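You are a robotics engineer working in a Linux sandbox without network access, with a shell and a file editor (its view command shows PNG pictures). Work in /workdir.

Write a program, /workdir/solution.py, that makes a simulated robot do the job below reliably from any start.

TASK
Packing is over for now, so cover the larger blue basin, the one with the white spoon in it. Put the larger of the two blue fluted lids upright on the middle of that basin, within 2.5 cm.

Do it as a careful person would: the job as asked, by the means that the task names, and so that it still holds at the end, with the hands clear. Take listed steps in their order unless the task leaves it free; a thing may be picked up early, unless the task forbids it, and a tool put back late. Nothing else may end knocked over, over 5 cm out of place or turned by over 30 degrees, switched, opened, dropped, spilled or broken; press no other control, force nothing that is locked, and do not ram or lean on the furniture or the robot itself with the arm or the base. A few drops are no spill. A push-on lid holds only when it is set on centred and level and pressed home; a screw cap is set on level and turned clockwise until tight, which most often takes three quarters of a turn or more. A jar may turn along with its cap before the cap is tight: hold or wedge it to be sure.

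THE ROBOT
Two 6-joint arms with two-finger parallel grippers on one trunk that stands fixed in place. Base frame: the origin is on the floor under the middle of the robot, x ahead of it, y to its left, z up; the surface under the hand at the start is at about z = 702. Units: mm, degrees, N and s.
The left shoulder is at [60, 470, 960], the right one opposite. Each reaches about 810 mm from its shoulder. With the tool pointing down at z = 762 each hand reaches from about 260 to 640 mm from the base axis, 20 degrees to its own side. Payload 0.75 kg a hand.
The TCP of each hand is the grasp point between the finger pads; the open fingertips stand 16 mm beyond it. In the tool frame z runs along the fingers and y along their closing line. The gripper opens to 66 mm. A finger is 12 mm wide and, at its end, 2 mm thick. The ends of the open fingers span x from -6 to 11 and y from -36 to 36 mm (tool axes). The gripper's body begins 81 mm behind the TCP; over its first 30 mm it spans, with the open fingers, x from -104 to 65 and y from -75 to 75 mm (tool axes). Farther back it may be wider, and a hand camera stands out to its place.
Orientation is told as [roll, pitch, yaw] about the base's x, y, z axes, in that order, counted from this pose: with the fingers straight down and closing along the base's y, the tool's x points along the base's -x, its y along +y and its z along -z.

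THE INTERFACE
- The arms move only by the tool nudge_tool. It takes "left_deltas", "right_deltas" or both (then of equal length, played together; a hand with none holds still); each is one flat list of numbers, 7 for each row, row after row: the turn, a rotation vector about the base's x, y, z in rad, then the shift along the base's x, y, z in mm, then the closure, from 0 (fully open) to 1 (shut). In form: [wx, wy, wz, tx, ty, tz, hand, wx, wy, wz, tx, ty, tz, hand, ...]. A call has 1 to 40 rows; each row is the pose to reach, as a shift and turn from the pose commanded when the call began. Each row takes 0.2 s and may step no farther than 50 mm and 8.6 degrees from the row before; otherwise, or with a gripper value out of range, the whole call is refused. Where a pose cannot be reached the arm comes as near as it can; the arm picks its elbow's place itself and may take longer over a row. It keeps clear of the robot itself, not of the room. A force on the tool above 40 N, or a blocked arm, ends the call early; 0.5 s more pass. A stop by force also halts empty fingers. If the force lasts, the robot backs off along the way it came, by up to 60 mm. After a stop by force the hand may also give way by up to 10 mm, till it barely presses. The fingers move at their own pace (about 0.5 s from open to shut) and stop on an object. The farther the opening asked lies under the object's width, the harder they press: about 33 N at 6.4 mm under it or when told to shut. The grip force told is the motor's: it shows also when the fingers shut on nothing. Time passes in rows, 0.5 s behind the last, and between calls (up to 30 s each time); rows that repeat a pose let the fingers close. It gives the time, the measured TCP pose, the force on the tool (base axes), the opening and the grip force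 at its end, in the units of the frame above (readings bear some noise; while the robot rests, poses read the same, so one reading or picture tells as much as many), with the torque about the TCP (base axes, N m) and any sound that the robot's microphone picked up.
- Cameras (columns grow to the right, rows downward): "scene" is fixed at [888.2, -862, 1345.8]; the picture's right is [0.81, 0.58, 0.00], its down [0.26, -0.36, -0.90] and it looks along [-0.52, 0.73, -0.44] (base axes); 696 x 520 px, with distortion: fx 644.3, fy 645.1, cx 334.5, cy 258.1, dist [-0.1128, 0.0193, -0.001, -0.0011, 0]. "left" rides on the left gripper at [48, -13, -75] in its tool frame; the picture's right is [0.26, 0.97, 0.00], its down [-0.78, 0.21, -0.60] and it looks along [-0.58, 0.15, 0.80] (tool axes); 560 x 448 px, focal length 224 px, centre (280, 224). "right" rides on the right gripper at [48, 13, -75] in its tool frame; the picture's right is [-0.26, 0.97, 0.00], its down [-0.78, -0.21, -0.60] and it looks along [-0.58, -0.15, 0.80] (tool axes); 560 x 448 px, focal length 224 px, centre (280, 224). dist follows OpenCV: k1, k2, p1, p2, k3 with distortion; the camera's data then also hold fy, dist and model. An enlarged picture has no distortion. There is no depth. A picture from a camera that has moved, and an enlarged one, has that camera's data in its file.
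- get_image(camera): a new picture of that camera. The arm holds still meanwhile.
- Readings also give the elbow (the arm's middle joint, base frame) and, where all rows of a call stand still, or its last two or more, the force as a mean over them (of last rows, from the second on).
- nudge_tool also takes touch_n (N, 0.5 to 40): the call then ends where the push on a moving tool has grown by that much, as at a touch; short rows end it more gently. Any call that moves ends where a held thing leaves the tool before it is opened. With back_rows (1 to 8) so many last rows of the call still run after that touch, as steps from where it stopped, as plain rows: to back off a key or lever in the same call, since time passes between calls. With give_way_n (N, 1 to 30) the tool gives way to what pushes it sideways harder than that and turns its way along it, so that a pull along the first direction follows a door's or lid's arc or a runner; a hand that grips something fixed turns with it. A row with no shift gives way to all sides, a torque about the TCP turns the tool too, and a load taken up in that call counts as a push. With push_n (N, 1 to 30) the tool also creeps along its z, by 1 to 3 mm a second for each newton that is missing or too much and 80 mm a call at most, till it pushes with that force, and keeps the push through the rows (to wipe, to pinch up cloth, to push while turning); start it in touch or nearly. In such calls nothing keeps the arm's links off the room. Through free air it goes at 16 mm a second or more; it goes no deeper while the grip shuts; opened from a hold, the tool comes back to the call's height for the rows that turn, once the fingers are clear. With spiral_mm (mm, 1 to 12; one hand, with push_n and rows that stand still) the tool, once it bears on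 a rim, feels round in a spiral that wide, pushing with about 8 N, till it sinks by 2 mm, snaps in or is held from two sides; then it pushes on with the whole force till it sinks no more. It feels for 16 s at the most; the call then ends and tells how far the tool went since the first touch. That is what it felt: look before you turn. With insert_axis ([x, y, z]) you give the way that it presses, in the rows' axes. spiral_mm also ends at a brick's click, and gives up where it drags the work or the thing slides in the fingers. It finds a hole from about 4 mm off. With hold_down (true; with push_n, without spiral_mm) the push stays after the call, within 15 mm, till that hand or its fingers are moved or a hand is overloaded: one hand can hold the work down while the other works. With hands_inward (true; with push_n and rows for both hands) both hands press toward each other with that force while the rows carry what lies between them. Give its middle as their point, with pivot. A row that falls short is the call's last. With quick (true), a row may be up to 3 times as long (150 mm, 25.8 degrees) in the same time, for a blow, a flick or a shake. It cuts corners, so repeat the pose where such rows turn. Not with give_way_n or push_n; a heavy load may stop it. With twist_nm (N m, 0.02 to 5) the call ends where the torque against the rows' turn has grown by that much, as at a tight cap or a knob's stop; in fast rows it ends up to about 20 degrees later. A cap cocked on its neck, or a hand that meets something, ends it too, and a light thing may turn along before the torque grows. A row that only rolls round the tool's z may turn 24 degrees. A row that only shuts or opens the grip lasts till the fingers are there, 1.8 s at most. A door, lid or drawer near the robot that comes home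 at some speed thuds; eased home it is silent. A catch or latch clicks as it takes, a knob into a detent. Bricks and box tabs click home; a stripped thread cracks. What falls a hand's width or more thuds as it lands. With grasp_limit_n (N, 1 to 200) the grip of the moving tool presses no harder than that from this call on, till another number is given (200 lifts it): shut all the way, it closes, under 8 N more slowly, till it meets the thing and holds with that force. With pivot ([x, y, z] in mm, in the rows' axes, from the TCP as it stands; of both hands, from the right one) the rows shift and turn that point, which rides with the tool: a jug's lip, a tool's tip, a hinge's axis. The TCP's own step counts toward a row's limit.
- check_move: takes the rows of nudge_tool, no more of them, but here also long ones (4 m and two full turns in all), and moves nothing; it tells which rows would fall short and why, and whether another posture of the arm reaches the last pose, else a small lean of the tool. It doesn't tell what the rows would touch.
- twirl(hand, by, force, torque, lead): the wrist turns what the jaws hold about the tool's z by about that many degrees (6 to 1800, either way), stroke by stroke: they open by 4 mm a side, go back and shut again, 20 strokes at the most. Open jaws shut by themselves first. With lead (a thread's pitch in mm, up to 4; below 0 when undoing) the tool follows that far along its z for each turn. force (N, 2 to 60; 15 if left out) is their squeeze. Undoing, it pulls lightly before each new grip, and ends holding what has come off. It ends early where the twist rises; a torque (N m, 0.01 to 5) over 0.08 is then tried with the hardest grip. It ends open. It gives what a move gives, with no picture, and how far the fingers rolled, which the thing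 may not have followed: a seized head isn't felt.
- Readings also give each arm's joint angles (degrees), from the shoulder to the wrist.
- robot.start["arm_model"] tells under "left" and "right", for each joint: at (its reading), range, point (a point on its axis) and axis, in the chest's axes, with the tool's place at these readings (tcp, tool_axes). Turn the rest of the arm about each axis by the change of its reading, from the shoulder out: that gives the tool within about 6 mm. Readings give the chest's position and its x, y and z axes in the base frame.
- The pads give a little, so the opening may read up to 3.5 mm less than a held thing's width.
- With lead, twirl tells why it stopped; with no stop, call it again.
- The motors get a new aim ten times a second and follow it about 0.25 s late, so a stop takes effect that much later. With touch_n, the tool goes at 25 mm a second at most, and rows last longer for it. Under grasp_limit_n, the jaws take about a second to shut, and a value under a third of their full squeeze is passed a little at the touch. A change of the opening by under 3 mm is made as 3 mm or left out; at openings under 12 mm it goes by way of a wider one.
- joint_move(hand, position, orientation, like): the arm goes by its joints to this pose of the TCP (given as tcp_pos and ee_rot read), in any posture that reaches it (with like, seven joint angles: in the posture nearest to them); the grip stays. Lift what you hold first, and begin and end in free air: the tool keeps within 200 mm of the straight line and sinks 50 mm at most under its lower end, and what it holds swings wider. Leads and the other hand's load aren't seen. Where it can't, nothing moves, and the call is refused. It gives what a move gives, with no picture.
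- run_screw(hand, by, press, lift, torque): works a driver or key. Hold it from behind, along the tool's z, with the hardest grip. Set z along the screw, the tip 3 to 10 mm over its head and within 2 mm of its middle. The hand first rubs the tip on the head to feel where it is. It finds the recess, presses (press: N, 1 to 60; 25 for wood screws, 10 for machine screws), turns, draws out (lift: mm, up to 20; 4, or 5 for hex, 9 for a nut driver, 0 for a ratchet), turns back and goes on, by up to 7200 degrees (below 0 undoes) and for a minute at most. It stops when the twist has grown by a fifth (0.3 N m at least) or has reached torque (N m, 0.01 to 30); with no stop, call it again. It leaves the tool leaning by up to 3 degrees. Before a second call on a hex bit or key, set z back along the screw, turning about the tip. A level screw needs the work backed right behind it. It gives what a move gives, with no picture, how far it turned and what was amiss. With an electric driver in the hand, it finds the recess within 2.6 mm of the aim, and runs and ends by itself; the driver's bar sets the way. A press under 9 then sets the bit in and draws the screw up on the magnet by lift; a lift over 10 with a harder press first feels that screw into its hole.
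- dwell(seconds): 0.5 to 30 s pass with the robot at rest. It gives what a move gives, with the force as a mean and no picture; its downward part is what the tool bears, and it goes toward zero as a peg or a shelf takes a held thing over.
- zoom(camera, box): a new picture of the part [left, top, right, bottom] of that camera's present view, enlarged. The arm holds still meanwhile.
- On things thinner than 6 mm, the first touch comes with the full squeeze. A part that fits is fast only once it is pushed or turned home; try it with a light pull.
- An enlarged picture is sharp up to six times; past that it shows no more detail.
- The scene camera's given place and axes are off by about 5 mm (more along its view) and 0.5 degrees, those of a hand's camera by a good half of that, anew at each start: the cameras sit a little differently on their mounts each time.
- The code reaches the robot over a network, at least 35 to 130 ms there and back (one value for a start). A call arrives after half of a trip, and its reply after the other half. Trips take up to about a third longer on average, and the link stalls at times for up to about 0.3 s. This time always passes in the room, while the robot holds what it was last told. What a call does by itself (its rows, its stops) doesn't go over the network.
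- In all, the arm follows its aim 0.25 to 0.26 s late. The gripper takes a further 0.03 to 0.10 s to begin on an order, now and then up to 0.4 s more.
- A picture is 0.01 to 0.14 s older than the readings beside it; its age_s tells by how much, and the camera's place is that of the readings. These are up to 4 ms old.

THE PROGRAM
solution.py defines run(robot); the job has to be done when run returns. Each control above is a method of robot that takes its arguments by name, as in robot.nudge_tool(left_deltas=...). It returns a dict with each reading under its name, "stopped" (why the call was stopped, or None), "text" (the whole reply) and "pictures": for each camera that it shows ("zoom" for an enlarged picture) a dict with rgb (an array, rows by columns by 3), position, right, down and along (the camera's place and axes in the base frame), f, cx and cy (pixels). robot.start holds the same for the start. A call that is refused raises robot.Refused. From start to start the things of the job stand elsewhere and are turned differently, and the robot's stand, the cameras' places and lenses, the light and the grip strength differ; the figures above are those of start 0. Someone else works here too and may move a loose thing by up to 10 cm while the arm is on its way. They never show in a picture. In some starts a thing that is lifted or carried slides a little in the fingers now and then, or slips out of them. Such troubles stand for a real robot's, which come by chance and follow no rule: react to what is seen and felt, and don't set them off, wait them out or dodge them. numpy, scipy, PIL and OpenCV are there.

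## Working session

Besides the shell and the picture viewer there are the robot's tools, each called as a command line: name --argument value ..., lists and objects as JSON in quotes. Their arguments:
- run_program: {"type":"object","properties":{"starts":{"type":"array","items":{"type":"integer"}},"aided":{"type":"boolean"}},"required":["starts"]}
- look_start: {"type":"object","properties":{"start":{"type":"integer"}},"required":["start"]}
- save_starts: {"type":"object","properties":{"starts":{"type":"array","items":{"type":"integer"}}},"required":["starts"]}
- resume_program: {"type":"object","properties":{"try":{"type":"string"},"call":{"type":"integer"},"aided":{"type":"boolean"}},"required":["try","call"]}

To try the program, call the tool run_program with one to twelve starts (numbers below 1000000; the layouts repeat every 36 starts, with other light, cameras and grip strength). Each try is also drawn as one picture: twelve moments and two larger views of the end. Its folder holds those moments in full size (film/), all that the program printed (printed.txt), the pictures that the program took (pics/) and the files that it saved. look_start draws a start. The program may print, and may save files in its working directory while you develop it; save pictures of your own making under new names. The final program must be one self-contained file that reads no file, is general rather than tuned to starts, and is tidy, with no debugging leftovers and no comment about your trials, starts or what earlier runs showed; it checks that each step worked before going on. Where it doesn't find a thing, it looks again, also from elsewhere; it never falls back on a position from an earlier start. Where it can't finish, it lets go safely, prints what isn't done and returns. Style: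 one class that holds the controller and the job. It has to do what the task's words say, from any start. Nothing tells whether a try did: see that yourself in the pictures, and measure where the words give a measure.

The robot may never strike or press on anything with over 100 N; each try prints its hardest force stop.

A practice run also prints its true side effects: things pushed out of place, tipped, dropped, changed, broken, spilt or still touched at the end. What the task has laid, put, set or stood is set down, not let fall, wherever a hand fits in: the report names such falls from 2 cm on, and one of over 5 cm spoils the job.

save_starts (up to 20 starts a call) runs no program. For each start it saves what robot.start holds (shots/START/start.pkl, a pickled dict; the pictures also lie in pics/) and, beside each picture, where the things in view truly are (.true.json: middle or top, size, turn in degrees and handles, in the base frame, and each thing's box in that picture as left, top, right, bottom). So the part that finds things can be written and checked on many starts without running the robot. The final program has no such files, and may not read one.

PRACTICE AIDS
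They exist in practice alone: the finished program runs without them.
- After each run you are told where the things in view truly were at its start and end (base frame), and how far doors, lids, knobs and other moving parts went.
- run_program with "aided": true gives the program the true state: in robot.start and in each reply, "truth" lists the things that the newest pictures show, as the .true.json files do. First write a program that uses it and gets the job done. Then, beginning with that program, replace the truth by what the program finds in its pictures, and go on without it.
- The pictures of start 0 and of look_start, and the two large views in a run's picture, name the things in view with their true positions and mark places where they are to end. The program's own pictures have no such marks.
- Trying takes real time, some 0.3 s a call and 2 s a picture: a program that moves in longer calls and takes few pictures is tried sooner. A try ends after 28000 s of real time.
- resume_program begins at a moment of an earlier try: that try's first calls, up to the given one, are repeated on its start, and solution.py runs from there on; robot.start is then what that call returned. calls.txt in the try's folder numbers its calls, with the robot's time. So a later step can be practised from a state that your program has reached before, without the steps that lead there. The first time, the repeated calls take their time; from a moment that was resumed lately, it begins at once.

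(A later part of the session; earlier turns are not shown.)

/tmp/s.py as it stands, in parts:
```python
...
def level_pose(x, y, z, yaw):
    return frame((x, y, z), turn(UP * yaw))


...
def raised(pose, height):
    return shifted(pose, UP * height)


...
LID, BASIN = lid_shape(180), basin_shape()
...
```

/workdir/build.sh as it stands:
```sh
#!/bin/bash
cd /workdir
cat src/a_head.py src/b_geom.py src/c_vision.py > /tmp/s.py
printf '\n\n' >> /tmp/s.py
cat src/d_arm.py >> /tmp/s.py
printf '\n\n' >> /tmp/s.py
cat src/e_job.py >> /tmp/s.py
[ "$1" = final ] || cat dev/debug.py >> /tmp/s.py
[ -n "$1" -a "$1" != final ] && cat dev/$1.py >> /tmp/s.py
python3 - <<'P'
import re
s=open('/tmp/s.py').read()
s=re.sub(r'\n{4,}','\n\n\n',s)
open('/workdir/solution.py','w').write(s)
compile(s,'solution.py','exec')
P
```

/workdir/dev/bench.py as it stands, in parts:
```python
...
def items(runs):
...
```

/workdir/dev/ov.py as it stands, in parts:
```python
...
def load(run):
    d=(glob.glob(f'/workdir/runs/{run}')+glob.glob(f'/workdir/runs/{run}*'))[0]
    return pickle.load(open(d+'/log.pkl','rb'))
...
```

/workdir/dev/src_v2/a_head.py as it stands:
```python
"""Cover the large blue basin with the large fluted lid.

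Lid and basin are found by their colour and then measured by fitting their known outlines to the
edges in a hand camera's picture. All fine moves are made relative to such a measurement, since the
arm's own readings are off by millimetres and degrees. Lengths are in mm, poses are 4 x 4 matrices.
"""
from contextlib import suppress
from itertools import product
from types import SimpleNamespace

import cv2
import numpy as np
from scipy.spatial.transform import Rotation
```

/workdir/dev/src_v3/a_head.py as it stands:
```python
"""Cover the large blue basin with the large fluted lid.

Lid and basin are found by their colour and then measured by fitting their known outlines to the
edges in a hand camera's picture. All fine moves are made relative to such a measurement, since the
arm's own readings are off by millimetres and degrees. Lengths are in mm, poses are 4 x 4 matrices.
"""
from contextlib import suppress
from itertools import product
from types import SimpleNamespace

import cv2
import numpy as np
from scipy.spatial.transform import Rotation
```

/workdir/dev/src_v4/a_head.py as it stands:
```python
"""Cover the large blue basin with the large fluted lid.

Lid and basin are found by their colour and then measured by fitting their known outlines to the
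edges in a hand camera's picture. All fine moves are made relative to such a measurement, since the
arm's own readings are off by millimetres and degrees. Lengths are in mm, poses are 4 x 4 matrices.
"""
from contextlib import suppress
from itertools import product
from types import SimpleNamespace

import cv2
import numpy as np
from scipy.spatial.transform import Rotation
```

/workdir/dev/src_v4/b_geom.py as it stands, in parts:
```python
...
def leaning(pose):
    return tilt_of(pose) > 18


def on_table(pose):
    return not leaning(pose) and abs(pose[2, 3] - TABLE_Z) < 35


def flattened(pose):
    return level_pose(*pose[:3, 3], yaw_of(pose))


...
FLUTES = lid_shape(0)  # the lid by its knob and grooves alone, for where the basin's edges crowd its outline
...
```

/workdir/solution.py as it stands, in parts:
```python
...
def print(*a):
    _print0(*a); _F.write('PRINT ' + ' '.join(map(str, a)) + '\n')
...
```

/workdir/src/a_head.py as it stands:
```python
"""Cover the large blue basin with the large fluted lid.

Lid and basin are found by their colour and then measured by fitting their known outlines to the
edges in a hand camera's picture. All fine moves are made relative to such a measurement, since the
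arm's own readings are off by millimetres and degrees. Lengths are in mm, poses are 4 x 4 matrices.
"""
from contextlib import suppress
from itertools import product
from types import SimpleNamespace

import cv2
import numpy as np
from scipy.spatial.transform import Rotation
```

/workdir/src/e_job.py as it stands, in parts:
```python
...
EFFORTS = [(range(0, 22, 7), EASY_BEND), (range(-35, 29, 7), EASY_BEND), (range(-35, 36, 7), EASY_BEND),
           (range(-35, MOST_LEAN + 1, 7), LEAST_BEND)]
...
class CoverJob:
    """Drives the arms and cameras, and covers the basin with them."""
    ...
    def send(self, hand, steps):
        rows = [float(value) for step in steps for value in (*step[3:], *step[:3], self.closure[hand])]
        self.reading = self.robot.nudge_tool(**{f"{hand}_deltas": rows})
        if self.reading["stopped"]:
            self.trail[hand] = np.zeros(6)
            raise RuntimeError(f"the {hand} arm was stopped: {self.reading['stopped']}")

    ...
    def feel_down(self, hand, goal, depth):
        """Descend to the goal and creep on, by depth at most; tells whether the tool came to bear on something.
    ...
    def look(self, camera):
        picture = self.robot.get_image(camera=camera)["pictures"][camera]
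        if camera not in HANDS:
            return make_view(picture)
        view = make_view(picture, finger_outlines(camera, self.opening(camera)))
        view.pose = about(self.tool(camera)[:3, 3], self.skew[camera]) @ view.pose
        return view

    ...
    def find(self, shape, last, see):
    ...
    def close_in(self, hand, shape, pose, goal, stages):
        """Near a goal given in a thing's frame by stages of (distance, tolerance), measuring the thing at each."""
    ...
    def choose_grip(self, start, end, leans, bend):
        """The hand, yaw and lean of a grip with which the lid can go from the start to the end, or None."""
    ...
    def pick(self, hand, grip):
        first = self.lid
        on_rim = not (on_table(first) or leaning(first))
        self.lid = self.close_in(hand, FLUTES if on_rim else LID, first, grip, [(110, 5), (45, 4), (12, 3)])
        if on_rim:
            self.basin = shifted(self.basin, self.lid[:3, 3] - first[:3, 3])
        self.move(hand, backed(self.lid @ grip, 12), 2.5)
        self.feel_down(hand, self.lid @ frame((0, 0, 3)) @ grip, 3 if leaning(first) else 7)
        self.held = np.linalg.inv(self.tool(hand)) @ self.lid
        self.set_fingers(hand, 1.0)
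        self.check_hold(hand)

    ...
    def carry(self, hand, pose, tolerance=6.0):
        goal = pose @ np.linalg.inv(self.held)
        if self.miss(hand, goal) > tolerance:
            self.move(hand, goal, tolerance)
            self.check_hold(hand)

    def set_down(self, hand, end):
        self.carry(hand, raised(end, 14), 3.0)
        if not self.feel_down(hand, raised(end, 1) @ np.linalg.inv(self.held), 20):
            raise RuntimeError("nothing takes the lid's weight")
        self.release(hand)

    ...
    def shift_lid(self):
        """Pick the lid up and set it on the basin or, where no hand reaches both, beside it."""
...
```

```bash
cd /workdir; for d in runs/023_*; do grep -B6 'PRINT Starting' $d/trace.txt | grep glide | sed -E 's/ +/ /g; s/ J .*//' | cut -c1-140; echo; done; ./build.sh final; cp solution.py dev/final_v5.py; rm -rf dev/src_v5; cp -r src dev/src_v5; grep -c -E '_LOG|truth|open\(|pickle' solution.py; md5sum solution.py; python3 -c "print([s%36 for s in (980001,980004,980034)])"
```

```text
 glide right to [ 415. -165.2 830.4] way [ -0.9 -0.4 -24.3] err [-2.9 -0.7 -8.9] [-0.5 0.8 -0.2] F [3.8, 2.1, 15.9] op 25.2
 glide right to [ 415. -165.2 830.4] way [-2.9 -0.7 -8.9] err [-3. -1.7 -8.3] [-0.7 1.1 -0.1] F [2.8, -0.1, 23.3] op 25.2
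 glide right to [ 418. -163.5 848.7] way [ 0. 0. 10.] err [3.5 1.7 9.9] [ 0.7 -1. 0. ] F [6.0, 4.3, -3.7] op 25.2

 glide right to [ 435.3 -113.2 831.3] way [ 1.1 -0.9 -22.3] err [-2.1 -1.1 -9.9] [-0.5 1. -0.6] F [-0.9, -1.2, 12.1] op 25.0
 glide right to [ 435.3 -113.2 831.3] way [-2.1 -1.1 -9.9] err [-2.5 -2.2 -9.4] [-0.7 1.1 -0.2] F [-0.9, -3.2, 20.5] op 25.0
 glide right to [ 437.8 -111. 850.7] way [ 0. 0. 10.] err [2.1 2.9 9.6] [ 1.1 -0.9 -0.3] F [-0.8, -0.5, -5.5] op 25.0

0
d1ae5e1debc894dbaa881e028c20630d  solution.py
[9, 12, 6]
```

run_program --starts '[981001,981004,981007,981010,981013,981016,981019,981022,981025,981028,981031,981034]'

```text
start 981001: the program ran to its end; ended at 309 s after 164 calls; force stops 0; side effects: none; picture: runs/024_start981001/film.png
truly, at the start (base frame, mm): large fluted lid middle [320.0, 70.0, 726.0], turned -90.0 degrees; large serving basin middle [390.0, -157.0, 743.0], turned -90.0 degrees; serving spoon middle [363.0, -166.0, 747.0], turned 39.0 degrees; icing crumb middle [335.0, -152.0, 707.0], turned -92.0 degrees; broken biscuit middle [338.0, -125.0, 709.0], turned -92.0 degrees; icing crumb middle [320.0, -128.0, 707.0], turned -92.0 degrees; icing crumb middle [342.0, -107.0, 708.0], turned -93.0 degrees; icing crumb middle [321.0, -118.0, 707.0], turned -92.0 degrees; icing crumb middle [326.0, -107.0, 708.0], turned -92.0 degrees; ring biscuit middle [466.0, -163.0, 711.0], turned -92.0 degrees; ring biscuit middle [467.0, -124.0, 712.0], turned -92.0 degrees; taped biscuit carton middle [706.0, 11.0, 822.0], turned -88.0 degrees
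truly, at the end (base frame, mm): large fluted lid middle [390.0, -157.0, 806.0], turned -91.0 degrees; large serving basin middle [390.0, -157.0, 743.0], turned -90.0 degrees; serving spoon middle [370.0, -163.0, 746.0], turned 42.0 degrees; taped biscuit carton middle [706.0, 11.0, 822.0], turned -88.0 degrees
Starting afresh, since the right arm was stopped: stopped in row 9 (right hand): the held thing left the tool; the commanded pose is now the measured one.
Starting afresh, since the lid is no longer where it was.
Starting afresh, since the right arm was stopped: stopped in row 6 (right hand): the held thing left the tool; the commanded pose is now the measured one.
Done: the large lid lies on the middle of the large basin.

start 981004: the program ran to its end; ended at 182 s after 113 calls; force stops 0; side effects: none; picture: runs/024_start981004/film.png
truly, at the start (base frame, mm): large fluted lid middle [369.0, 165.0, 726.0], turned -90.0 degrees; large serving basin middle [440.0, -153.0, 743.0], turned -90.0 degrees; serving spoon middle [413.0, -162.0, 747.0], turned 39.0 degrees; broken biscuit middle [388.0, -121.0, 709.0], turned -92.0 degrees; icing crumb middle [392.0, -103.0, 708.0], turned -93.0 degrees; icing crumb middle [376.0, -103.0, 708.0], turned -92.0 degrees; icing crumb middle [370.0, -124.0, 707.0], turned -92.0 degrees; icing crumb middle [371.0, -114.0, 707.0], turned -92.0 degrees; icing crumb middle [385.0, -148.0, 707.0], turned -92.0 degrees; ring biscuit middle [517.0, -120.0, 712.0], turned -92.0 degrees; ring biscuit middle [516.0, -159.0, 711.0], turned -92.0 degrees; taped biscuit carton middle [756.0, 11.0, 822.0], turned -88.0 degrees; crumpled film bag middle [683.0, 318.0, 710.0], its own corners [[642.0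, 263.0, 710.0], [711.0, 256.0, 711.0], [723.0, 366.0, 709.0], [653.0, 373.0, 709.0]], 100% lying open
truly, at the end (base frame, mm): large fluted lid middle [437.0, -153.0, 806.0], turned -89.0 degrees; large serving basin middle [440.0, -153.0, 743.0], turned -90.0 degrees; serving spoon middle [417.0, -160.0, 747.0], turned 40.0 degrees; taped biscuit carton middle [756.0, 11.0, 822.0], turned -88.0 degrees
Done: the large lid lies on the middle of the large basin.

start 981007: the program ran to its end; ended at 115 s after 69 calls; force stops 0; side effects: biscuit was pushed out of place; picture: runs/024_start981007/film.png
truly, at the start (base frame, mm): large fluted lid middle [424.0, 198.0, 726.0], turned -90.0 degrees; large serving basin middle [440.0, -18.0, 743.0], turned -90.0 degrees; icing crumb middle [385.0, -13.0, 707.0], turned -92.0 degrees; serving spoon middle [413.0, -27.0, 747.0], turned 39.0 degrees; broken biscuit middle [388.0, 14.0, 709.0], turned -92.0 degrees; ring biscuit middle [516.0, -24.0, 711.0], turned -92.0 degrees; ring biscuit middle [517.0, 15.0, 712.0], turned -92.0 degrees; crumpled film bag middle [683.0, 267.0, 710.0], its own corners [[642.0, 213.0, 710.0], [711.0, 206.0, 711.0], [723.0, 316.0, 709.0], [653.0, 323.0, 709.0]], 100% lying open
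truly, at the end (base frame, mm): large fluted lid middle [438.0, -21.0, 802.0], turned -90.0 degrees; large serving basin middle [440.0, -18.0, 743.0], turned -90.0 degrees; taped biscuit carton middle [756.0, -39.0, 822.0], turned -88.0 degrees
Done: the large lid lies on the middle of the large basin.

start 981010: the program ran to its end; ended at 298 s after 166 calls; force stops 0; side effects: none; picture: runs/024_start981010/film.png
truly, at the start (base frame, mm): large fluted lid middle [320.0, 140.0, 726.0], turned -90.0 degrees; large serving basin middle [390.0, -142.0, 743.0], turned -90.0 degrees; serving spoon middle [363.0, -151.0, 747.0], turned 39.0 degrees; ring biscuit middle [466.0, -148.0, 711.0], turned -92.0 degrees; icing crumb middle [373.0, -186.0, 706.0], turned -92.0 degrees; ring biscuit middle [467.0, -109.0, 712.0], turned -92.0 degrees; broken biscuit middle [338.0, -110.0, 709.0], turned -92.0 degrees; icing crumb middle [335.0, -137.0, 707.0], turned -92.0 degrees; icing crumb middle [342.0, -92.0, 708.0], turned -93.0 degrees; icing crumb middle [320.0, -113.0, 707.0], turned -92.0 degrees; icing crumb middle [326.0, -92.0, 708.0], turned -92.0 degrees; icing crumb middle [321.0, -103.0, 707.0], turned -92.0 degrees; taped biscuit carton middle [706.0, 11.0, 822.0], turned -88.0 degrees
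truly, at the end (base frame, mm): large fluted lid middle [386.0, -140.0, 807.0], turned -90.0 degrees; large serving basin middle [390.0, -142.0, 743.0], turned -90.0 degrees; serving spoon middle [365.0, -150.0, 747.0], turned 39.0 degrees; taped biscuit carton middle [706.0, 11.0, 822.0], turned -88.0 degrees
Starting afresh, since the lid is no longer where it was.
Done: the large lid lies on the middle of the large basin.

start 981013: the program ran to its end; ended at 208 s after 119 calls; force stops 0; side effects: none; picture: runs/024_start981013/film.png
truly, at the start (base frame, mm): large fluted lid middle [373.0, 171.0, 726.0], turned -90.0 degrees; large serving basin middle [408.0, -120.0, 743.0], turned -90.0 degrees; serving spoon middle [381.0, -129.0, 747.0], turned 39.0 degrees; broken biscuit middle [356.0, -88.0, 709.0], turned -92.0 degrees; icing crumb middle [353.0, -115.0, 707.0], turned -92.0 degrees; icing crumb middle [344.0, -70.0, 708.0], turned -92.0 degrees; icing crumb middle [360.0, -70.0, 708.0], turned -93.0 degrees; ring biscuit middle [485.0, -87.0, 712.0], turned -92.0 degrees; ring biscuit middle [484.0, -126.0, 711.0], turned -92.0 degrees; crumpled film bag middle [683.0, 268.0, 710.0], its own corners [[642.0, 213.0, 710.0], [711.0, 206.0, 711.0], [723.0, 316.0, 709.0], [653.0, 323.0, 709.0]], 100% lying open
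truly, at the end (base frame, mm): large fluted lid middle [408.0, -118.0, 804.0], turned -90.0 degrees; large serving basin middle [408.0, -120.0, 743.0], turned -90.0 degrees; serving spoon middle [390.0, -127.0, 746.0], turned 43.0 degrees; taped biscuit carton middle [756.0, -39.0, 822.0], turned -88.0 degrees
Starting afresh, since the lid is no longer where it was.
Done: the large lid lies on the middle of the large basin.

start 981016: the program ran to its end; ended at 164 s after 79 calls; force stops 0; side effects: none; picture: runs/024_start981016/film.png
truly, at the start (base frame, mm): large fluted lid middle [434.0, 368.0, 726.0], turned -90.0 degrees; large serving basin middle [440.0, -5.0, 743.0], turned -90.0 degrees; icing crumb middle [385.0, 0.0, 707.0], turned -92.0 degrees; broken biscuit middle [388.0, 27.0, 709.0], turned -92.0 degrees; icing crumb middle [376.0, 45.0, 708.0], turned -92.0 degrees; serving spoon middle [413.0, -14.0, 747.0], turned 39.0 degrees; icing crumb middle [392.0, 45.0, 708.0], turned -93.0 degrees; ring biscuit middle [516.0, -11.0, 711.0], turned -92.0 degrees; ring biscuit middle [517.0, 28.0, 712.0], turned -92.0 degrees
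truly, at the end (base frame, mm): large fluted lid middle [445.0, -3.0, 810.0], turned -90.0 degrees; large serving basin middle [440.0, -6.0, 743.0], turned -90.0 degrees; serving spoon middle [413.0, -15.0, 747.0], turned 39.0 degrees; broken biscuit middle [388.0, 26.0, 709.0], turned -92.0 degrees; ring biscuit middle [517.0, 28.0, 712.0], turned -92.0 degrees; taped biscuit carton middle [756.0, -39.0, 822.0], turned -88.0 degrees
Starting afresh, since the lid is no longer where it was.
Done: the large lid lies on the middle of the large basin.

start 981019: the program ran to its end; ended at 211 s after 124 calls; force stops 0; side effects: none; picture: runs/024_start981019/film.png
truly, at the start (base frame, mm): large fluted lid middle [347.0, 277.0, 726.0], turned -90.0 degrees; large serving basin middle [390.0, -137.0, 743.0], turned -90.0 degrees; serving spoon middle [363.0, -146.0, 747.0], turned 39.0 degrees; broken biscuit middle [338.0, -105.0, 709.0], turned -92.0 degrees; icing crumb middle [342.0, -87.0, 708.0], turned -93.0 degrees; icing crumb middle [326.0, -87.0, 708.0], turned -92.0 degrees; icing crumb middle [321.0, -98.0, 707.0], turned -92.0 degrees; icing crumb middle [320.0, -108.0, 707.0], turned -92.0 degrees; icing crumb middle [335.0, -132.0, 707.0], turned -92.0 degrees; ring biscuit middle [467.0, -104.0, 712.0], turned -92.0 degrees; ring biscuit middle [466.0, -143.0, 711.0], turned -92.0 degrees; crumpled film bag middle [633.0, 318.0, 710.0], its own corners [[592.0, 263.0, 710.0], [661.0, 256.0, 711.0], [673.0, 366.0, 709.0], [603.0, 373.0, 709.0]], 100% lying open; taped biscuit carton middle [706.0, 11.0, 822.0], turned -88.0 degrees
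truly, at the end (base frame, mm): large fluted lid middle [388.0, -137.0, 805.0], turned -90.0 degrees; large serving basin middle [390.0, -137.0, 743.0], turned -90.0 degrees; serving spoon middle [369.0, -143.0, 746.0], turned 41.0 degrees; taped biscuit carton middle [706.0, 11.0, 822.0], turned -88.0 degrees
Starting afresh, since the lid is no longer where it was.
Done: the large lid lies on the middle of the large basin.

start 981022: the program ran to its end; ended at 108 s after 64 calls; force stops 0; side effects: none; picture: runs/024_start981022/film.png
truly, at the start (base frame, mm): large fluted lid middle [308.0, 42.0, 726.0], turned -90.0 degrees; large serving basin middle [340.0, -159.0, 743.0], turned -90.0 degrees; serving spoon middle [313.0, -168.0, 747.0], turned 39.0 degrees; icing crumb middle [323.0, -203.0, 706.0], turned -92.0 degrees; ring biscuit middle [416.0, -165.0, 711.0], turned -92.0 degrees; ring biscuit middle [417.0, -126.0, 712.0], turned -92.0 degrees; icing crumb middle [285.0, -154.0, 707.0], turned -92.0 degrees; broken biscuit middle [288.0, -127.0, 709.0], turned -92.0 degrees; icing crumb middle [292.0, -109.0, 708.0], turned -93.0 degrees; icing crumb middle [271.0, -120.0, 707.0], turned -92.0 degrees; icing crumb middle [276.0, -109.0, 708.0], turned -92.0 degrees; taped biscuit carton middle [656.0, -39.0, 822.0], turned -88.0 degrees; crumpled film bag middle [583.0, 268.0, 710.0], its own corners [[542.0, 213.0, 710.0], [611.0, 206.0, 711.0], [623.0, 316.0, 709.0], [553.0, 323.0, 709.0]], 100% lying open
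truly, at the end (base frame, mm): large fluted lid middle [341.0, -158.0, 805.0], turned -92.0 degrees; large serving basin middle [340.0, -159.0, 743.0], turned -90.0 degrees; serving spoon middle [321.0, -166.0, 746.0], turned 43.0 degrees; taped biscuit carton middle [656.0, -39.0, 822.0], turned -88.0 degrees; four-ring packet middle [503.0, 627.0, 714.0], turned -97.0 degrees; full carrier bag middle [447.0, 725.0, 731.0], turned -102.0 degrees; crumpled film bag middle [583.0, 268.0, 710.0], its own corners [[542.0, 213.0, 710.0], [611.0, 206.0, 711.0], [623.0, 316.0, 709.0], [553.0, 323.0, 709.0]], 100% lying open
Done: the large lid lies on the middle of the large basin.

start 981025: the program ran to its end; ended at 102 s after 55 calls; force stops 0; side effects: none; picture: runs/024_start981025/film.png
truly, at the start (base frame, mm): large fluted lid middle [294.0, 330.0, 726.0], turned -90.0 degrees; large serving basin middle [340.0, 30.0, 743.0], turned -90.0 degrees; serving spoon middle [313.0, 21.0, 747.0], turned 39.0 degrees; broken biscuit middle [288.0, 62.0, 709.0], turned -92.0 degrees; icing crumb middle [285.0, 35.0, 707.0], turned -92.0 degrees; icing crumb middle [270.0, 59.0, 707.0], turned -92.0 degrees; icing crumb middle [271.0, 69.0, 707.0], turned -92.0 degrees; icing crumb middle [276.0, 80.0, 708.0], turned -92.0 degrees; icing crumb middle [292.0, 80.0, 708.0], turned -93.0 degrees; ring biscuit middle [417.0, 63.0, 712.0], turned -92.0 degrees; ring biscuit middle [416.0, 24.0, 711.0], turned -92.0 degrees; four-ring packet middle [503.0, 627.0, 714.0], turned -97.0 degrees; crumpled film bag middle [583.0, 268.0, 710.0], its own corners [[542.0, 213.0, 710.0], [611.0, 206.0, 711.0], [623.0, 316.0, 709.0], [553.0, 323.0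, 709.0]], 100% lying open; full carrier bag middle [447.0, 725.0, 731.0], turned -102.0 degrees; rubber scrap middle [685.0, 467.0, 709.0], turned -90.0 degrees; taped biscuit carton middle [656.0, -39.0, 822.0], turned -88.0 degrees
truly, at the end (base frame, mm): large fluted lid middle [346.0, 34.0, 809.0], turned -91.0 degrees; large serving basin middle [340.0, 30.0, 743.0], turned -90.0 degrees; serving spoon middle [314.0, 22.0, 747.0], turned 39.0 degrees; taped biscuit carton middle [656.0, -39.0, 822.0], turned -88.0 degrees; crumpled film bag middle [583.0, 268.0, 710.0], its own corners [[542.0, 213.0, 710.0], [611.0, 206.0, 711.0], [623.0, 316.0, 709.0], [553.0, 323.0, 709.0]], 100% lying open
Done: the large lid lies on the middle of the large basin.

start 981028: the program ran to its end; ended at 181 s after 105 calls; force stops 0; side effects: none; picture: runs/024_start981028/film.png
truly, at the start (base frame, mm): large fluted lid middle [453.0, 306.0, 726.0], turned -90.0 degrees; large serving basin middle [426.0, -120.0, 743.0], turned -90.0 degrees; serving spoon middle [399.0, -129.0, 747.0], turned 39.0 degrees; broken biscuit middle [374.0, -88.0, 709.0], turned -92.0 degrees; icing crumb middle [371.0, -115.0, 707.0], turned -92.0 degrees; icing crumb middle [378.0, -70.0, 708.0], turned -93.0 degrees; icing crumb middle [356.0, -91.0, 707.0], turned -92.0 degrees; icing crumb middle [362.0, -70.0, 708.0], turned -92.0 degrees; icing crumb middle [357.0, -81.0, 707.0], turned -92.0 degrees; ring biscuit middle [502.0, -126.0, 711.0], turned -92.0 degrees; ring biscuit middle [503.0, -87.0, 712.0], turned -92.0 degrees; crumpled film bag middle [733.0, 267.0, 710.0], its own corners [[692.0, 213.0, 710.0], [761.0, 206.0, 711.0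], [773.0, 316.0, 709.0], [703.0, 323.0, 709.0]], 100% lying open; taped biscuit carton middle [806.0, -39.0, 822.0], turned -88.0 degrees
truly, at the end (base frame, mm): large fluted lid middle [425.0, -119.0, 807.0], turned -90.0 degrees; large serving basin middle [426.0, -120.0, 743.0], turned -90.0 degrees; serving spoon middle [400.0, -128.0, 747.0], turned 39.0 degrees; taped biscuit carton middle [806.0, -39.0, 822.0], turned -88.0 degrees
Done: the large lid lies on the middle of the large basin.

start 981031: the program ran to its end; ended at 161 s after 88 calls; force stops 0; side effects: none; picture: runs/024_start981031/film.png
truly, at the start (base frame, mm): large fluted lid middle [364.0, -67.0, 726.0], turned -90.0 degrees; large serving basin middle [390.0, -293.0, 743.0], turned -90.0 degrees; serving spoon middle [363.0, -302.0, 747.0], turned 39.0 degrees; icing crumb middle [335.0, -288.0, 707.0], turned -92.0 degrees; broken biscuit middle [338.0, -261.0, 709.0], turned -92.0 degrees; icing crumb middle [320.0, -264.0, 707.0], turned -92.0 degrees; icing crumb middle [321.0, -254.0, 707.0], turned -92.0 degrees; icing crumb middle [326.0, -243.0, 708.0], turned -92.0 degrees; icing crumb middle [342.0, -243.0, 708.0], turned -93.0 degrees; ring biscuit middle [337.0, -776.0, 727.0], turned -140.0 degrees; ring biscuit middle [387.0, -784.0, 732.0], turned -72.0 degrees; ring biscuit middle [364.0, -783.0, 719.0], turned 21.0 degrees; taped biscuit carton middle [706.0, -39.0, 822.0], turned -88.0 degrees; small serving basin middle [370.0, -800.0, 736.0], turned -86.0 degrees; ring biscuit middle [427.0, -795.0, 722.0], turned 45.0 degrees; ring biscuit middle [345.0, -810.0, 730.0], turned -101.0 degrees
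truly, at the end (base frame, mm): large fluted lid middle [385.0, -290.0, 807.0], turned -90.0 degrees; large serving basin middle [389.0, -293.0, 743.0], turned -90.0 degrees; serving spoon middle [364.0, -301.0, 747.0], turned 39.0 degrees; four-ring packet middle [553.0, 627.0, 714.0], turned -97.0 degrees; taped biscuit carton middle [706.0, -39.0, 822.0], turned -88.0 degrees
Starting afresh, since the right arm was stopped: stopped in row 10 (right hand): the held thing left the tool; the commanded pose is now the measured one.
Done: the large lid lies on the middle of the large basin.

start 981034: the program ran to its end; ended at 103 s after 62 calls; force stops 0; side effects: none; picture: runs/024_start981034/film.png
truly, at the start (base frame, mm): large fluted lid middle [355.0, 68.0, 726.0], turned -90.0 degrees; large serving basin middle [390.0, -189.0, 743.0], turned -90.0 degrees; serving spoon middle [363.0, -198.0, 747.0], turned 39.0 degrees; ring biscuit middle [466.0, -195.0, 711.0], turned -92.0 degrees; ring biscuit middle [467.0, -156.0, 712.0], turned -92.0 degrees; icing crumb middle [373.0, -233.0, 706.0], turned -92.0 degrees; taped biscuit carton middle [706.0, -39.0, 822.0], turned -88.0 degrees; crumpled film bag middle [633.0, 267.0, 710.0], its own corners [[592.0, 213.0, 710.0], [661.0, 206.0, 711.0], [673.0, 316.0, 709.0], [603.0, 323.0, 709.0]], 100% lying open
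truly, at the end (base frame, mm): large fluted lid middle [398.0, -189.0, 808.0], turned -92.0 degrees; large serving basin middle [390.0, -189.0, 743.0], turned -90.0 degrees; serving spoon middle [371.0, -195.0, 746.0], turned 42.0 degrees; taped biscuit carton middle [706.0, -39.0, 822.0], turned -88.0 degrees; four-ring packet middle [553.0, 627.0, 714.0], turned -97.0 degrees
Done: the large lid lies on the middle of the large basin.
```

```bash
cd /workdir; d=runs/024_start981007; sed -n 14,69p $d/calls.txt | sed 's/nudge_tool/N/; s/get_image/I/' | tr '\n' ';'; echo; python3 - <<'P'
import json,glob
fs=sorted(glob.glob('runs/024_start981007/pics/*.json'))[3:]
calls=[l.split() for l in open('runs/024_start981007/calls.txt') if 'get_image' in l]
for f,c in zip(fs,calls):
    j=json.load(open(f))
    if int(c[0])>12: print(c[0],c[1],f.split('/')[-1],j['position'],j['along'])
P
```

```text
14 31.1 s N;15 31.2 s I;16 36.3 s N;17 37.7 s N;18 37.8 s I;19 38.2 s I;20 43.1 s N;21 43.2 s I;22 47.3 s N;23 48.7 s N;24 48.8 s I;25 51.6 s N;26 51.6 s I;27 53.8 s N;28 55.1 s N;29 55.2 s I;30 57.1 s N;31 58.3 s N;32 59.5 s N;33 60.7 s N;34 61.9 s N;35 63.3 s N;36 64.9 s N;37 65.0 s I;38 66.6 s N;39 66.7 s I;40 70.1 s N;41 70.2 s I;42 76.0 s N;43 77.4 s N;44 77.5 s I;45 77.8 s I;46 79.5 s N;47 79.6 s I;48 79.9 s I;49 81.5 s N;50 81.5 s I;51 83.8 s N;52 85.0 s N;53 86.2 s N;54 87.4 s N;55 88.5 s N;56 89.8 s N;57 91.0 s N;58 92.1 s N;59 93.3 s N;60 94.5 s N;61 96.1 s N;62 97.7 s N;63 99.9 s N;64 101.5 s N;65 104.1 s N;66 110.6 s N;67 114.7 s N;68 114.8 s I;69 115.0 s I;
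15 31.2 019_left.json [363.5, 122.1, 1107.5] [0.4878, -0.6917, -0.5325]
18 37.8 023_left.json [368.9, 75.5, 986.4] [0.5332, -0.6601, -0.5291]
19 38.2 024_right.json [312.9, -370.2, 1086.9] [0.4471, 0.8737, -0.1916]
21 43.2 027_left.json [336.3, 328.7, 1034.6] [0.5427, -0.6725, -0.5032]
24 48.8 031_left.json [351.9, 291.2, 910.7] [0.534, -0.654, -0.5359]
26 51.6 033_left.json [365.5, 270.2, 850.8] [0.5338, -0.6537, -0.5363]
29 55.2 037_left.json [374.2, 260.3, 819.6] [0.5352, -0.652, -0.5371]
37 65.0 047_left.json [375.8, 256.0, 807.5] [0.541, -0.6535, -0.5293]
39 66.7 049_left.json [373.2, 260.9, 820.9] [0.5459, -0.6472, -0.5321]
41 70.2 052_left.json [376.6, 255.6, 927.1] [0.537, -0.646, -0.5425]
44 77.5 056_left.json [389.0, 41.8, 930.1] [0.5398, -0.6606, -0.5218]
45 77.8 057_right.json [313.4, -369.5, 1085.5] [0.444, 0.8749, -0.1937]
47 79.6 059_left.json [387.7, 48.6, 905.2] [0.5376, -0.6606, -0.5239]
48 79.9 060_right.json [313.4, -369.5, 1085.5] [0.444, 0.8749, -0.1938]
50 81.5 063_left.json [386.5, 43.1, 904.1] [0.5434, -0.6528, -0.5279]
68 114.8 085_right.json [378.7, -118.6, 1064.9] [0.4287, 0.6061, -0.67]
69 115.0 086_right.json [378.8, -118.5, 1064.9] [0.4287, 0.6062, -0.6699]
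```

View /workdir/runs/024_start981007/film.png

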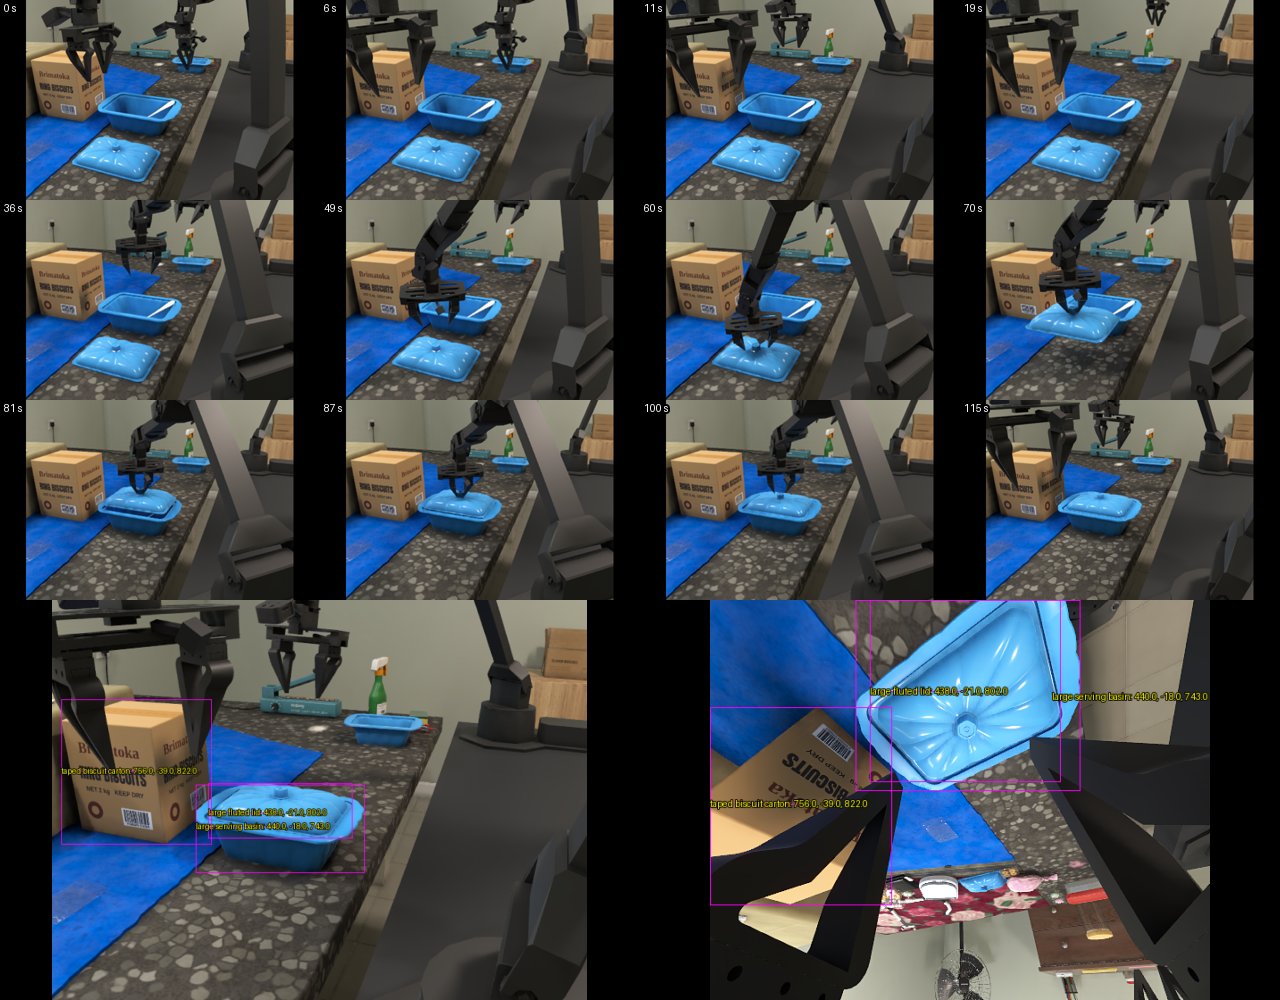

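```bash
cd /workdir; cat > dev/lift_off.py <<'P'

# test only: take the lid off again and look into the basin
def _runp(self):
    self.basin = self.find(BASIN, level_pose(440, -18, 702, 0), self.see_basin)
    self.lid = self.find(LID, raised(self.basin, 80), self.see_lid)
    end = level_pose(400, 280, 702, 0)
    self.plan = lambda: (self.choose_grip(self.lid, end, *EFFORTS[2]), end)
    self.shift_lid()
    self.find(BASIN, self.basin, self.see_basin)
CoverJob.run = _runp
P
./build.sh lift_off
```

```text
(no output)
```

resume_program --try "024_start981007" --call 69 --aided true

```text
start 981007: the program ran to its end; ended at 204 s after 45 calls; force stops 0; side effects: biscuit was pushed out of place; picture: runs/025_start981007/film.png
truly, at the start (base frame, mm): large fluted lid middle [424.0, 198.0, 726.0], turned -90.0 degrees; large serving basin middle [440.0, -18.0, 743.0], turned -90.0 degrees; icing crumb middle [385.0, -13.0, 707.0], turned -92.0 degrees; serving spoon middle [413.0, -27.0, 747.0], turned 39.0 degrees; broken biscuit middle [388.0, 14.0, 709.0], turned -92.0 degrees; ring biscuit middle [516.0, -24.0, 711.0], turned -92.0 degrees; ring biscuit middle [517.0, 15.0, 712.0], turned -92.0 degrees; crumpled film bag middle [683.0, 267.0, 710.0], its own corners [[642.0, 213.0, 710.0], [711.0, 206.0, 711.0], [723.0, 316.0, 709.0], [653.0, 323.0, 709.0]], 100% lying open
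truly, at the end (base frame, mm): large fluted lid middle [402.0, 279.0, 726.0], turned -88.0 degrees; large serving basin middle [439.0, -20.0, 743.0], turned -90.0 degrees; serving spoon middle [433.0, -25.0, 738.0], turned 41.0 degrees; icing crumb middle [384.0, -15.0, 707.0], turned -92.0 degrees; broken biscuit middle [387.0, 12.0, 709.0], turned -92.0 degrees; ring biscuit middle [515.0, -26.0, 711.0], turned -92.0 degrees; ring biscuit middle [522.0, 7.0, 718.0], turned -98.0 degrees; icing crumb middle [375.0, 30.0, 708.0], turned -92.0 degrees; taped biscuit carton middle [756.0, -39.0, 822.0], turned -88.0 degrees; four-ring packet middle [603.0, 627.0, 714.0], turned -97.0 degrees
```

```bash
cd /workdir; cp dev/final_v5.py solution.py; ls runs/025_start981007/pics | grep png | tail -3; python3 - <<'P'
import cv2,glob,numpy as np,json
a=cv2.imread('runs/024_start981007/pics/023_left.png')
fs=sorted(glob.glob('runs/025_start981007/pics/*.png')); b=cv2.imread(fs[-1])
c=cv2.imread(sorted(glob.glob('runs/024_start981007/pics/00[5-9]_*right.png'))[0])
cv2.imwrite('dev/m1.png',np.hstack([cv2.resize(x[0:230,130:430],None,fx=1.8,fy=1.8) for x in (c,b)]))
t=json.load(open(glob.glob('shots/*/pics/000_right.true.json')[0])); t=t if isinstance(t,list) else t['things']
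for x in t:
    if any(k in x['name'] for k in('spoon','ring b','large')): print({k:v for k,v in x.items() if k!='box'})
P
```

```text
123_left.png
125_left.png
140_right.png
{'name': 'large fluted lid', 'centre': [336.0, 272.0, 726.0], 'size': [156.0, 232.0, 48.0], 'yaw': -90.0, 'tilt': 0, 'foot_top_z': [702.0, 750.0], 'handles': [[336.0, 272.0, 743.0]]}
{'name': 'large serving basin', 'centre': [340.0, -157.0, 743.0], 'size': [191.0, 291.0, 83.0], 'yaw': -90.0, 'tilt': 0, 'foot_top_z': [702.0, 785.0]}
{'name': 'serving spoon', 'centre': [313.0, -166.0, 747.0], 'size': [203.0, 65.0, 87.0], 'yaw': 39.0, 'tilt': 7, 'foot_top_z': [697.0, 797.0]}
{'name': 'ring biscuit', 'centre': [417.0, -124.0, 712.0], 'size': [34.0, 34.0, 14.0], 'yaw': -92.0, 'tilt': 0, 'foot_top_z': [705.0, 719.0]}
{'name': 'ring biscuit', 'centre': [416.0, -163.0, 711.0], 'size': [34.0, 34.0, 13.0], 'yaw': -92.0, 'tilt': 0, 'foot_top_z': [705.0, 718.0]}
```

View /workdir/dev/m1.png

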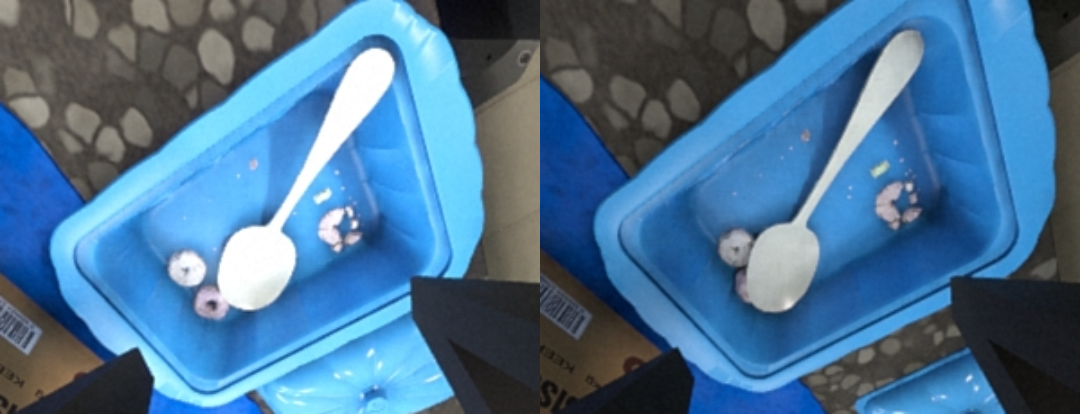

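```bash
cd /workdir; cat > dev/t35.py <<'P'
import glob,re,sys,numpy as np
rows=[]
for f in sorted(glob.glob('/workdir/runs/*/trace.txt')):
    run=f.split('/')[-2]
    if int(run[:3])<int(sys.argv[1]): continue
    L=open(f).read().split('\n'); sighted=None
    for i,l in enumerate(L):
        if l.startswith('> shift_lid'): sighted='-'
        if l.startswith('< sight_basin'): sighted='None' if 'None' in l else 'yes'
        if l.startswith('> set_down'):
            j=i
            while j<len(L) and not L[j].startswith(('> feel_down','PRINT')): j+=1
            if j>=len(L) or L[j].startswith('PRINT'): continue
            m=re.search(r'to \[([^\]]*)\].* err \[([^\]]*)\].* F \[([^\]]*)\] op',L[j+1])
            if not m: continue
            gz=float(m[1].split()[2]); zs=[-float(m[2].split()[2])]; Fs=[eval(m[3])[2]]; j+=2
            while 'creep' in L[j]:
                m=re.search(r'creep \[([^\]]*)\] F \[([^\]]*)\]',L[j]); zs.append(float(m[1].split()[2])-gz); Fs.append(eval(m[2])[2]); j+=1
            tr=next((x for x in L[j:] if x.startswith('TRUE')),'')
            m=re.search(r'f:\[([^\]]*)\] y\S+ t(\d+)',tr)
            rows.append((run,'basin' if gz>800 else 'table',sighted,zs,Fs,m and (eval(m[1])[2],int(m[2]))))
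for k in('table','basin'):
    z=[r[3][-1]+1 for r in rows if r[1]==k]; print(k,len(z),'foot at touch',np.percentile(z,[0,10,50,90,100]).round(1))
import collections; print(collections.Counter(r[2] for r in rows if r[1]=='basin'))
for r in [r for r in rows if r[1]=='basin'][-int(sys.argv[2]):]: print(r[0][:15],r[2],' '.join(f'{z+1:.0f}:{F:.0f}' for z,F in zip(r[3],r[4])),r[5])
P
python3 dev/t35.py 10 26
```

```text
table 20 foot at touch [-3.6 -2.9  1.   5.8  6.1]
basin 44 foot at touch [-10.6  -7.4  -4.2   6.    9.2]
Counter({'-': 21, 'yes': 16, 'None': 7})
010_start7 - 1:2 0:3 -1:4 -1:6 -2:6 -2:7 -3:9 (810.0, 0)
010_start7 - 3:5 2:7 2:8 2:8 1:11 1:11 (806.0, 3)
010_start7 - 4:6 3:10 3:12 (806.0, 3)
010_start7 - 4:5 4:7 4:8 4:10 4:11 (809.0, 3)
010_start7 - 1:4 1:4 1:5 -2:6 -2:6 -2:7 -4:7 -5:8 (806.0, 3)
010_start7 - 4:7 4:12 (806.0, 3)
010_start7 - 10:9 9:11 (809.0, 0)
010_start7 - 4:5 1:4 -0:5 -2:5 -2:5 -4:6 -4:7 -5:8 -5:11 (802.0, 0)
011_start1 None 2:7 1:8 -1:8 -2:9 -2:11 (807.0, 2)
011_start13 None 0:6 -1:5 -2:7 -4:8 -4:7 -6:10 -7:10 -7:10 -8:13 (806.0, 2)
011_start19 yes 1:5 -2:6 -3:4 -5:6 -6:8 -7:8 -7:11 (807.0, 2)
011_start27 yes 3:5 1:5 -1:6 -3:5 -4:6 -4:8 -4:11 (809.0, 0)
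011_start35 yes 2:6 0:6 -1:7 -2:8 -3:9 -4:11 -4:10 -6:10 -6:14 (806.0, 2)
011_start5 yes 1:5 -0:5 -3:5 -4:7 -6:6 -8:7 -9:8 -10:8 -10:12 (807.0, 2)
013_start0 yes 2:5 -0:6 -2:7 -2:7 -2:8 -3:8 -4:10 -7:10 -7:11 (802.0, 0)
013_start26 yes 2:5 2:5 2:7 1:7 -0:6 -2:7 -4:8 -4:7 (806.0, 2)
013_start35 yes 2:4 0:4 -2:5 -3:5 -5:6 -5:6 -6:9 -6:10 -6:12 (807.0, 2)
013_start388 - 2:6 0:4 -2:6 -5:6 -6:6 -7:5 -9:6 -9:7 -10:10 -10:10 -10:13 (809.0, 0)
013_start4 yes -1:2 -2:4 -4:4 -4:3 -4:4 -7:5 -8:5 -10:5 -10:6 -11:6 (809.0, 3)
020_start648013 yes 2:5 -0:6 -1:6 -2:8 -2:10 -2:11 (807.0, 3)
021_start144010 yes 2:6 -0:6 -3:5 -6:6 -6:6 -7:6 -8:10 -8:12 (809.0, 3)
021_start648013 yes 3:6 2:8 -0:8 -2:10 -2:11 -2:13 (807.0, 2)
021_start900013 yes 2:6 -0:6 -2:7 -3:8 -3:8 -3:9 -4:11 -5:13 (802.0, 0)
021_start936010 yes 1:5 -1:7 -2:6 -4:6 -5:8 -6:9 -7:11 -7:13 (807.0, 2)
023_start972001 yes 0:6 -1:6 -4:6 -5:6 -5:7 -6:11 (807.0, 3)
023_start972013 yes 1:8 0:7 0:9 -0:10 -1:10 -2:11 (809.0, 0)
```

```bash
cd /workdir; python3 - <<'P'
def rep(a,b):
    global s
    assert s.count(a)==1,(s.count(a),a)
    s=s.replace(a,b)
f=[x for x in ('src/a_head.py','src/b_geom.py') if 'def on_table' in open(x).read()][0]
s=open(f).read()
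rep('''def flattened(pose):
''','''def on_rim(pose):
    return not (leaning(pose) or on_table(pose))


def flattened(pose):
''')
open(f,'w').write(s)
s=open('src/e_job.py').read()
rep('''        on_rim = not (on_table(first) or leaning(first))
        self.lid = self.close_in(hand, FLUTES if on_rim else LID, first, grip, [(110, 5), (45, 4), (12, 3)])
        if on_rim:
''','''        self.lid = self.close_in(hand, FLUTES if on_rim(first) else LID, first, grip, [(110, 5), (45, 4), (12, 3)])
        if on_rim(first):
''')
rep('''        self.carry(hand, raised(end, 14), 3.0)
        if not self.feel_down(hand, raised(end, 1) @ np.linalg.inv(self.held), 20):
            raise RuntimeError("nothing takes the lid's weight")
''','''        """On the basin the lid goes no lower than the rim: pressed into the recess, it would shove the spoon."""
        self.carry(hand, raised(end, 14), 3.0)
        goal = raised(end, 1) @ np.linalg.inv(self.held)
        if on_rim(end):
            self.feel_down(hand, goal, 0)
        elif not self.feel_down(hand, goal, 20):
            raise RuntimeError("nothing takes the lid's weight")
''')
open('src/e_job.py','w').write(s)
P
./build.sh final; diff dev/final_v5.py solution.py; awk 'length>120' solution.py; ./build.sh
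```

```text
92a93,96
> def on_rim(pose):
>     return not (leaning(pose) or on_table(pose))
> 
> 
1033,1035c1037,1038
<         on_rim = not (on_table(first) or leaning(first))
<         self.lid = self.close_in(hand, FLUTES if on_rim else LID, first, grip, [(110, 5), (45, 4), (12, 3)])
<         if on_rim:
---
>         self.lid = self.close_in(hand, FLUTES if on_rim(first) else LID, first, grip, [(110, 5), (45, 4), (12, 3)])
>         if on_rim(first):
1056a1060
>         """On the basin the lid goes no lower than the rim: pressed into the recess, it would shove the spoon."""
1058c1062,1065
<         if not self.feel_down(hand, raised(end, 1) @ np.linalg.inv(self.held), 20):
---
>         goal = raised(end, 1) @ np.linalg.inv(self.held)
>         if on_rim(end):
>             self.feel_down(hand, goal, 0)
>         elif not self.feel_down(hand, goal, 20):
```

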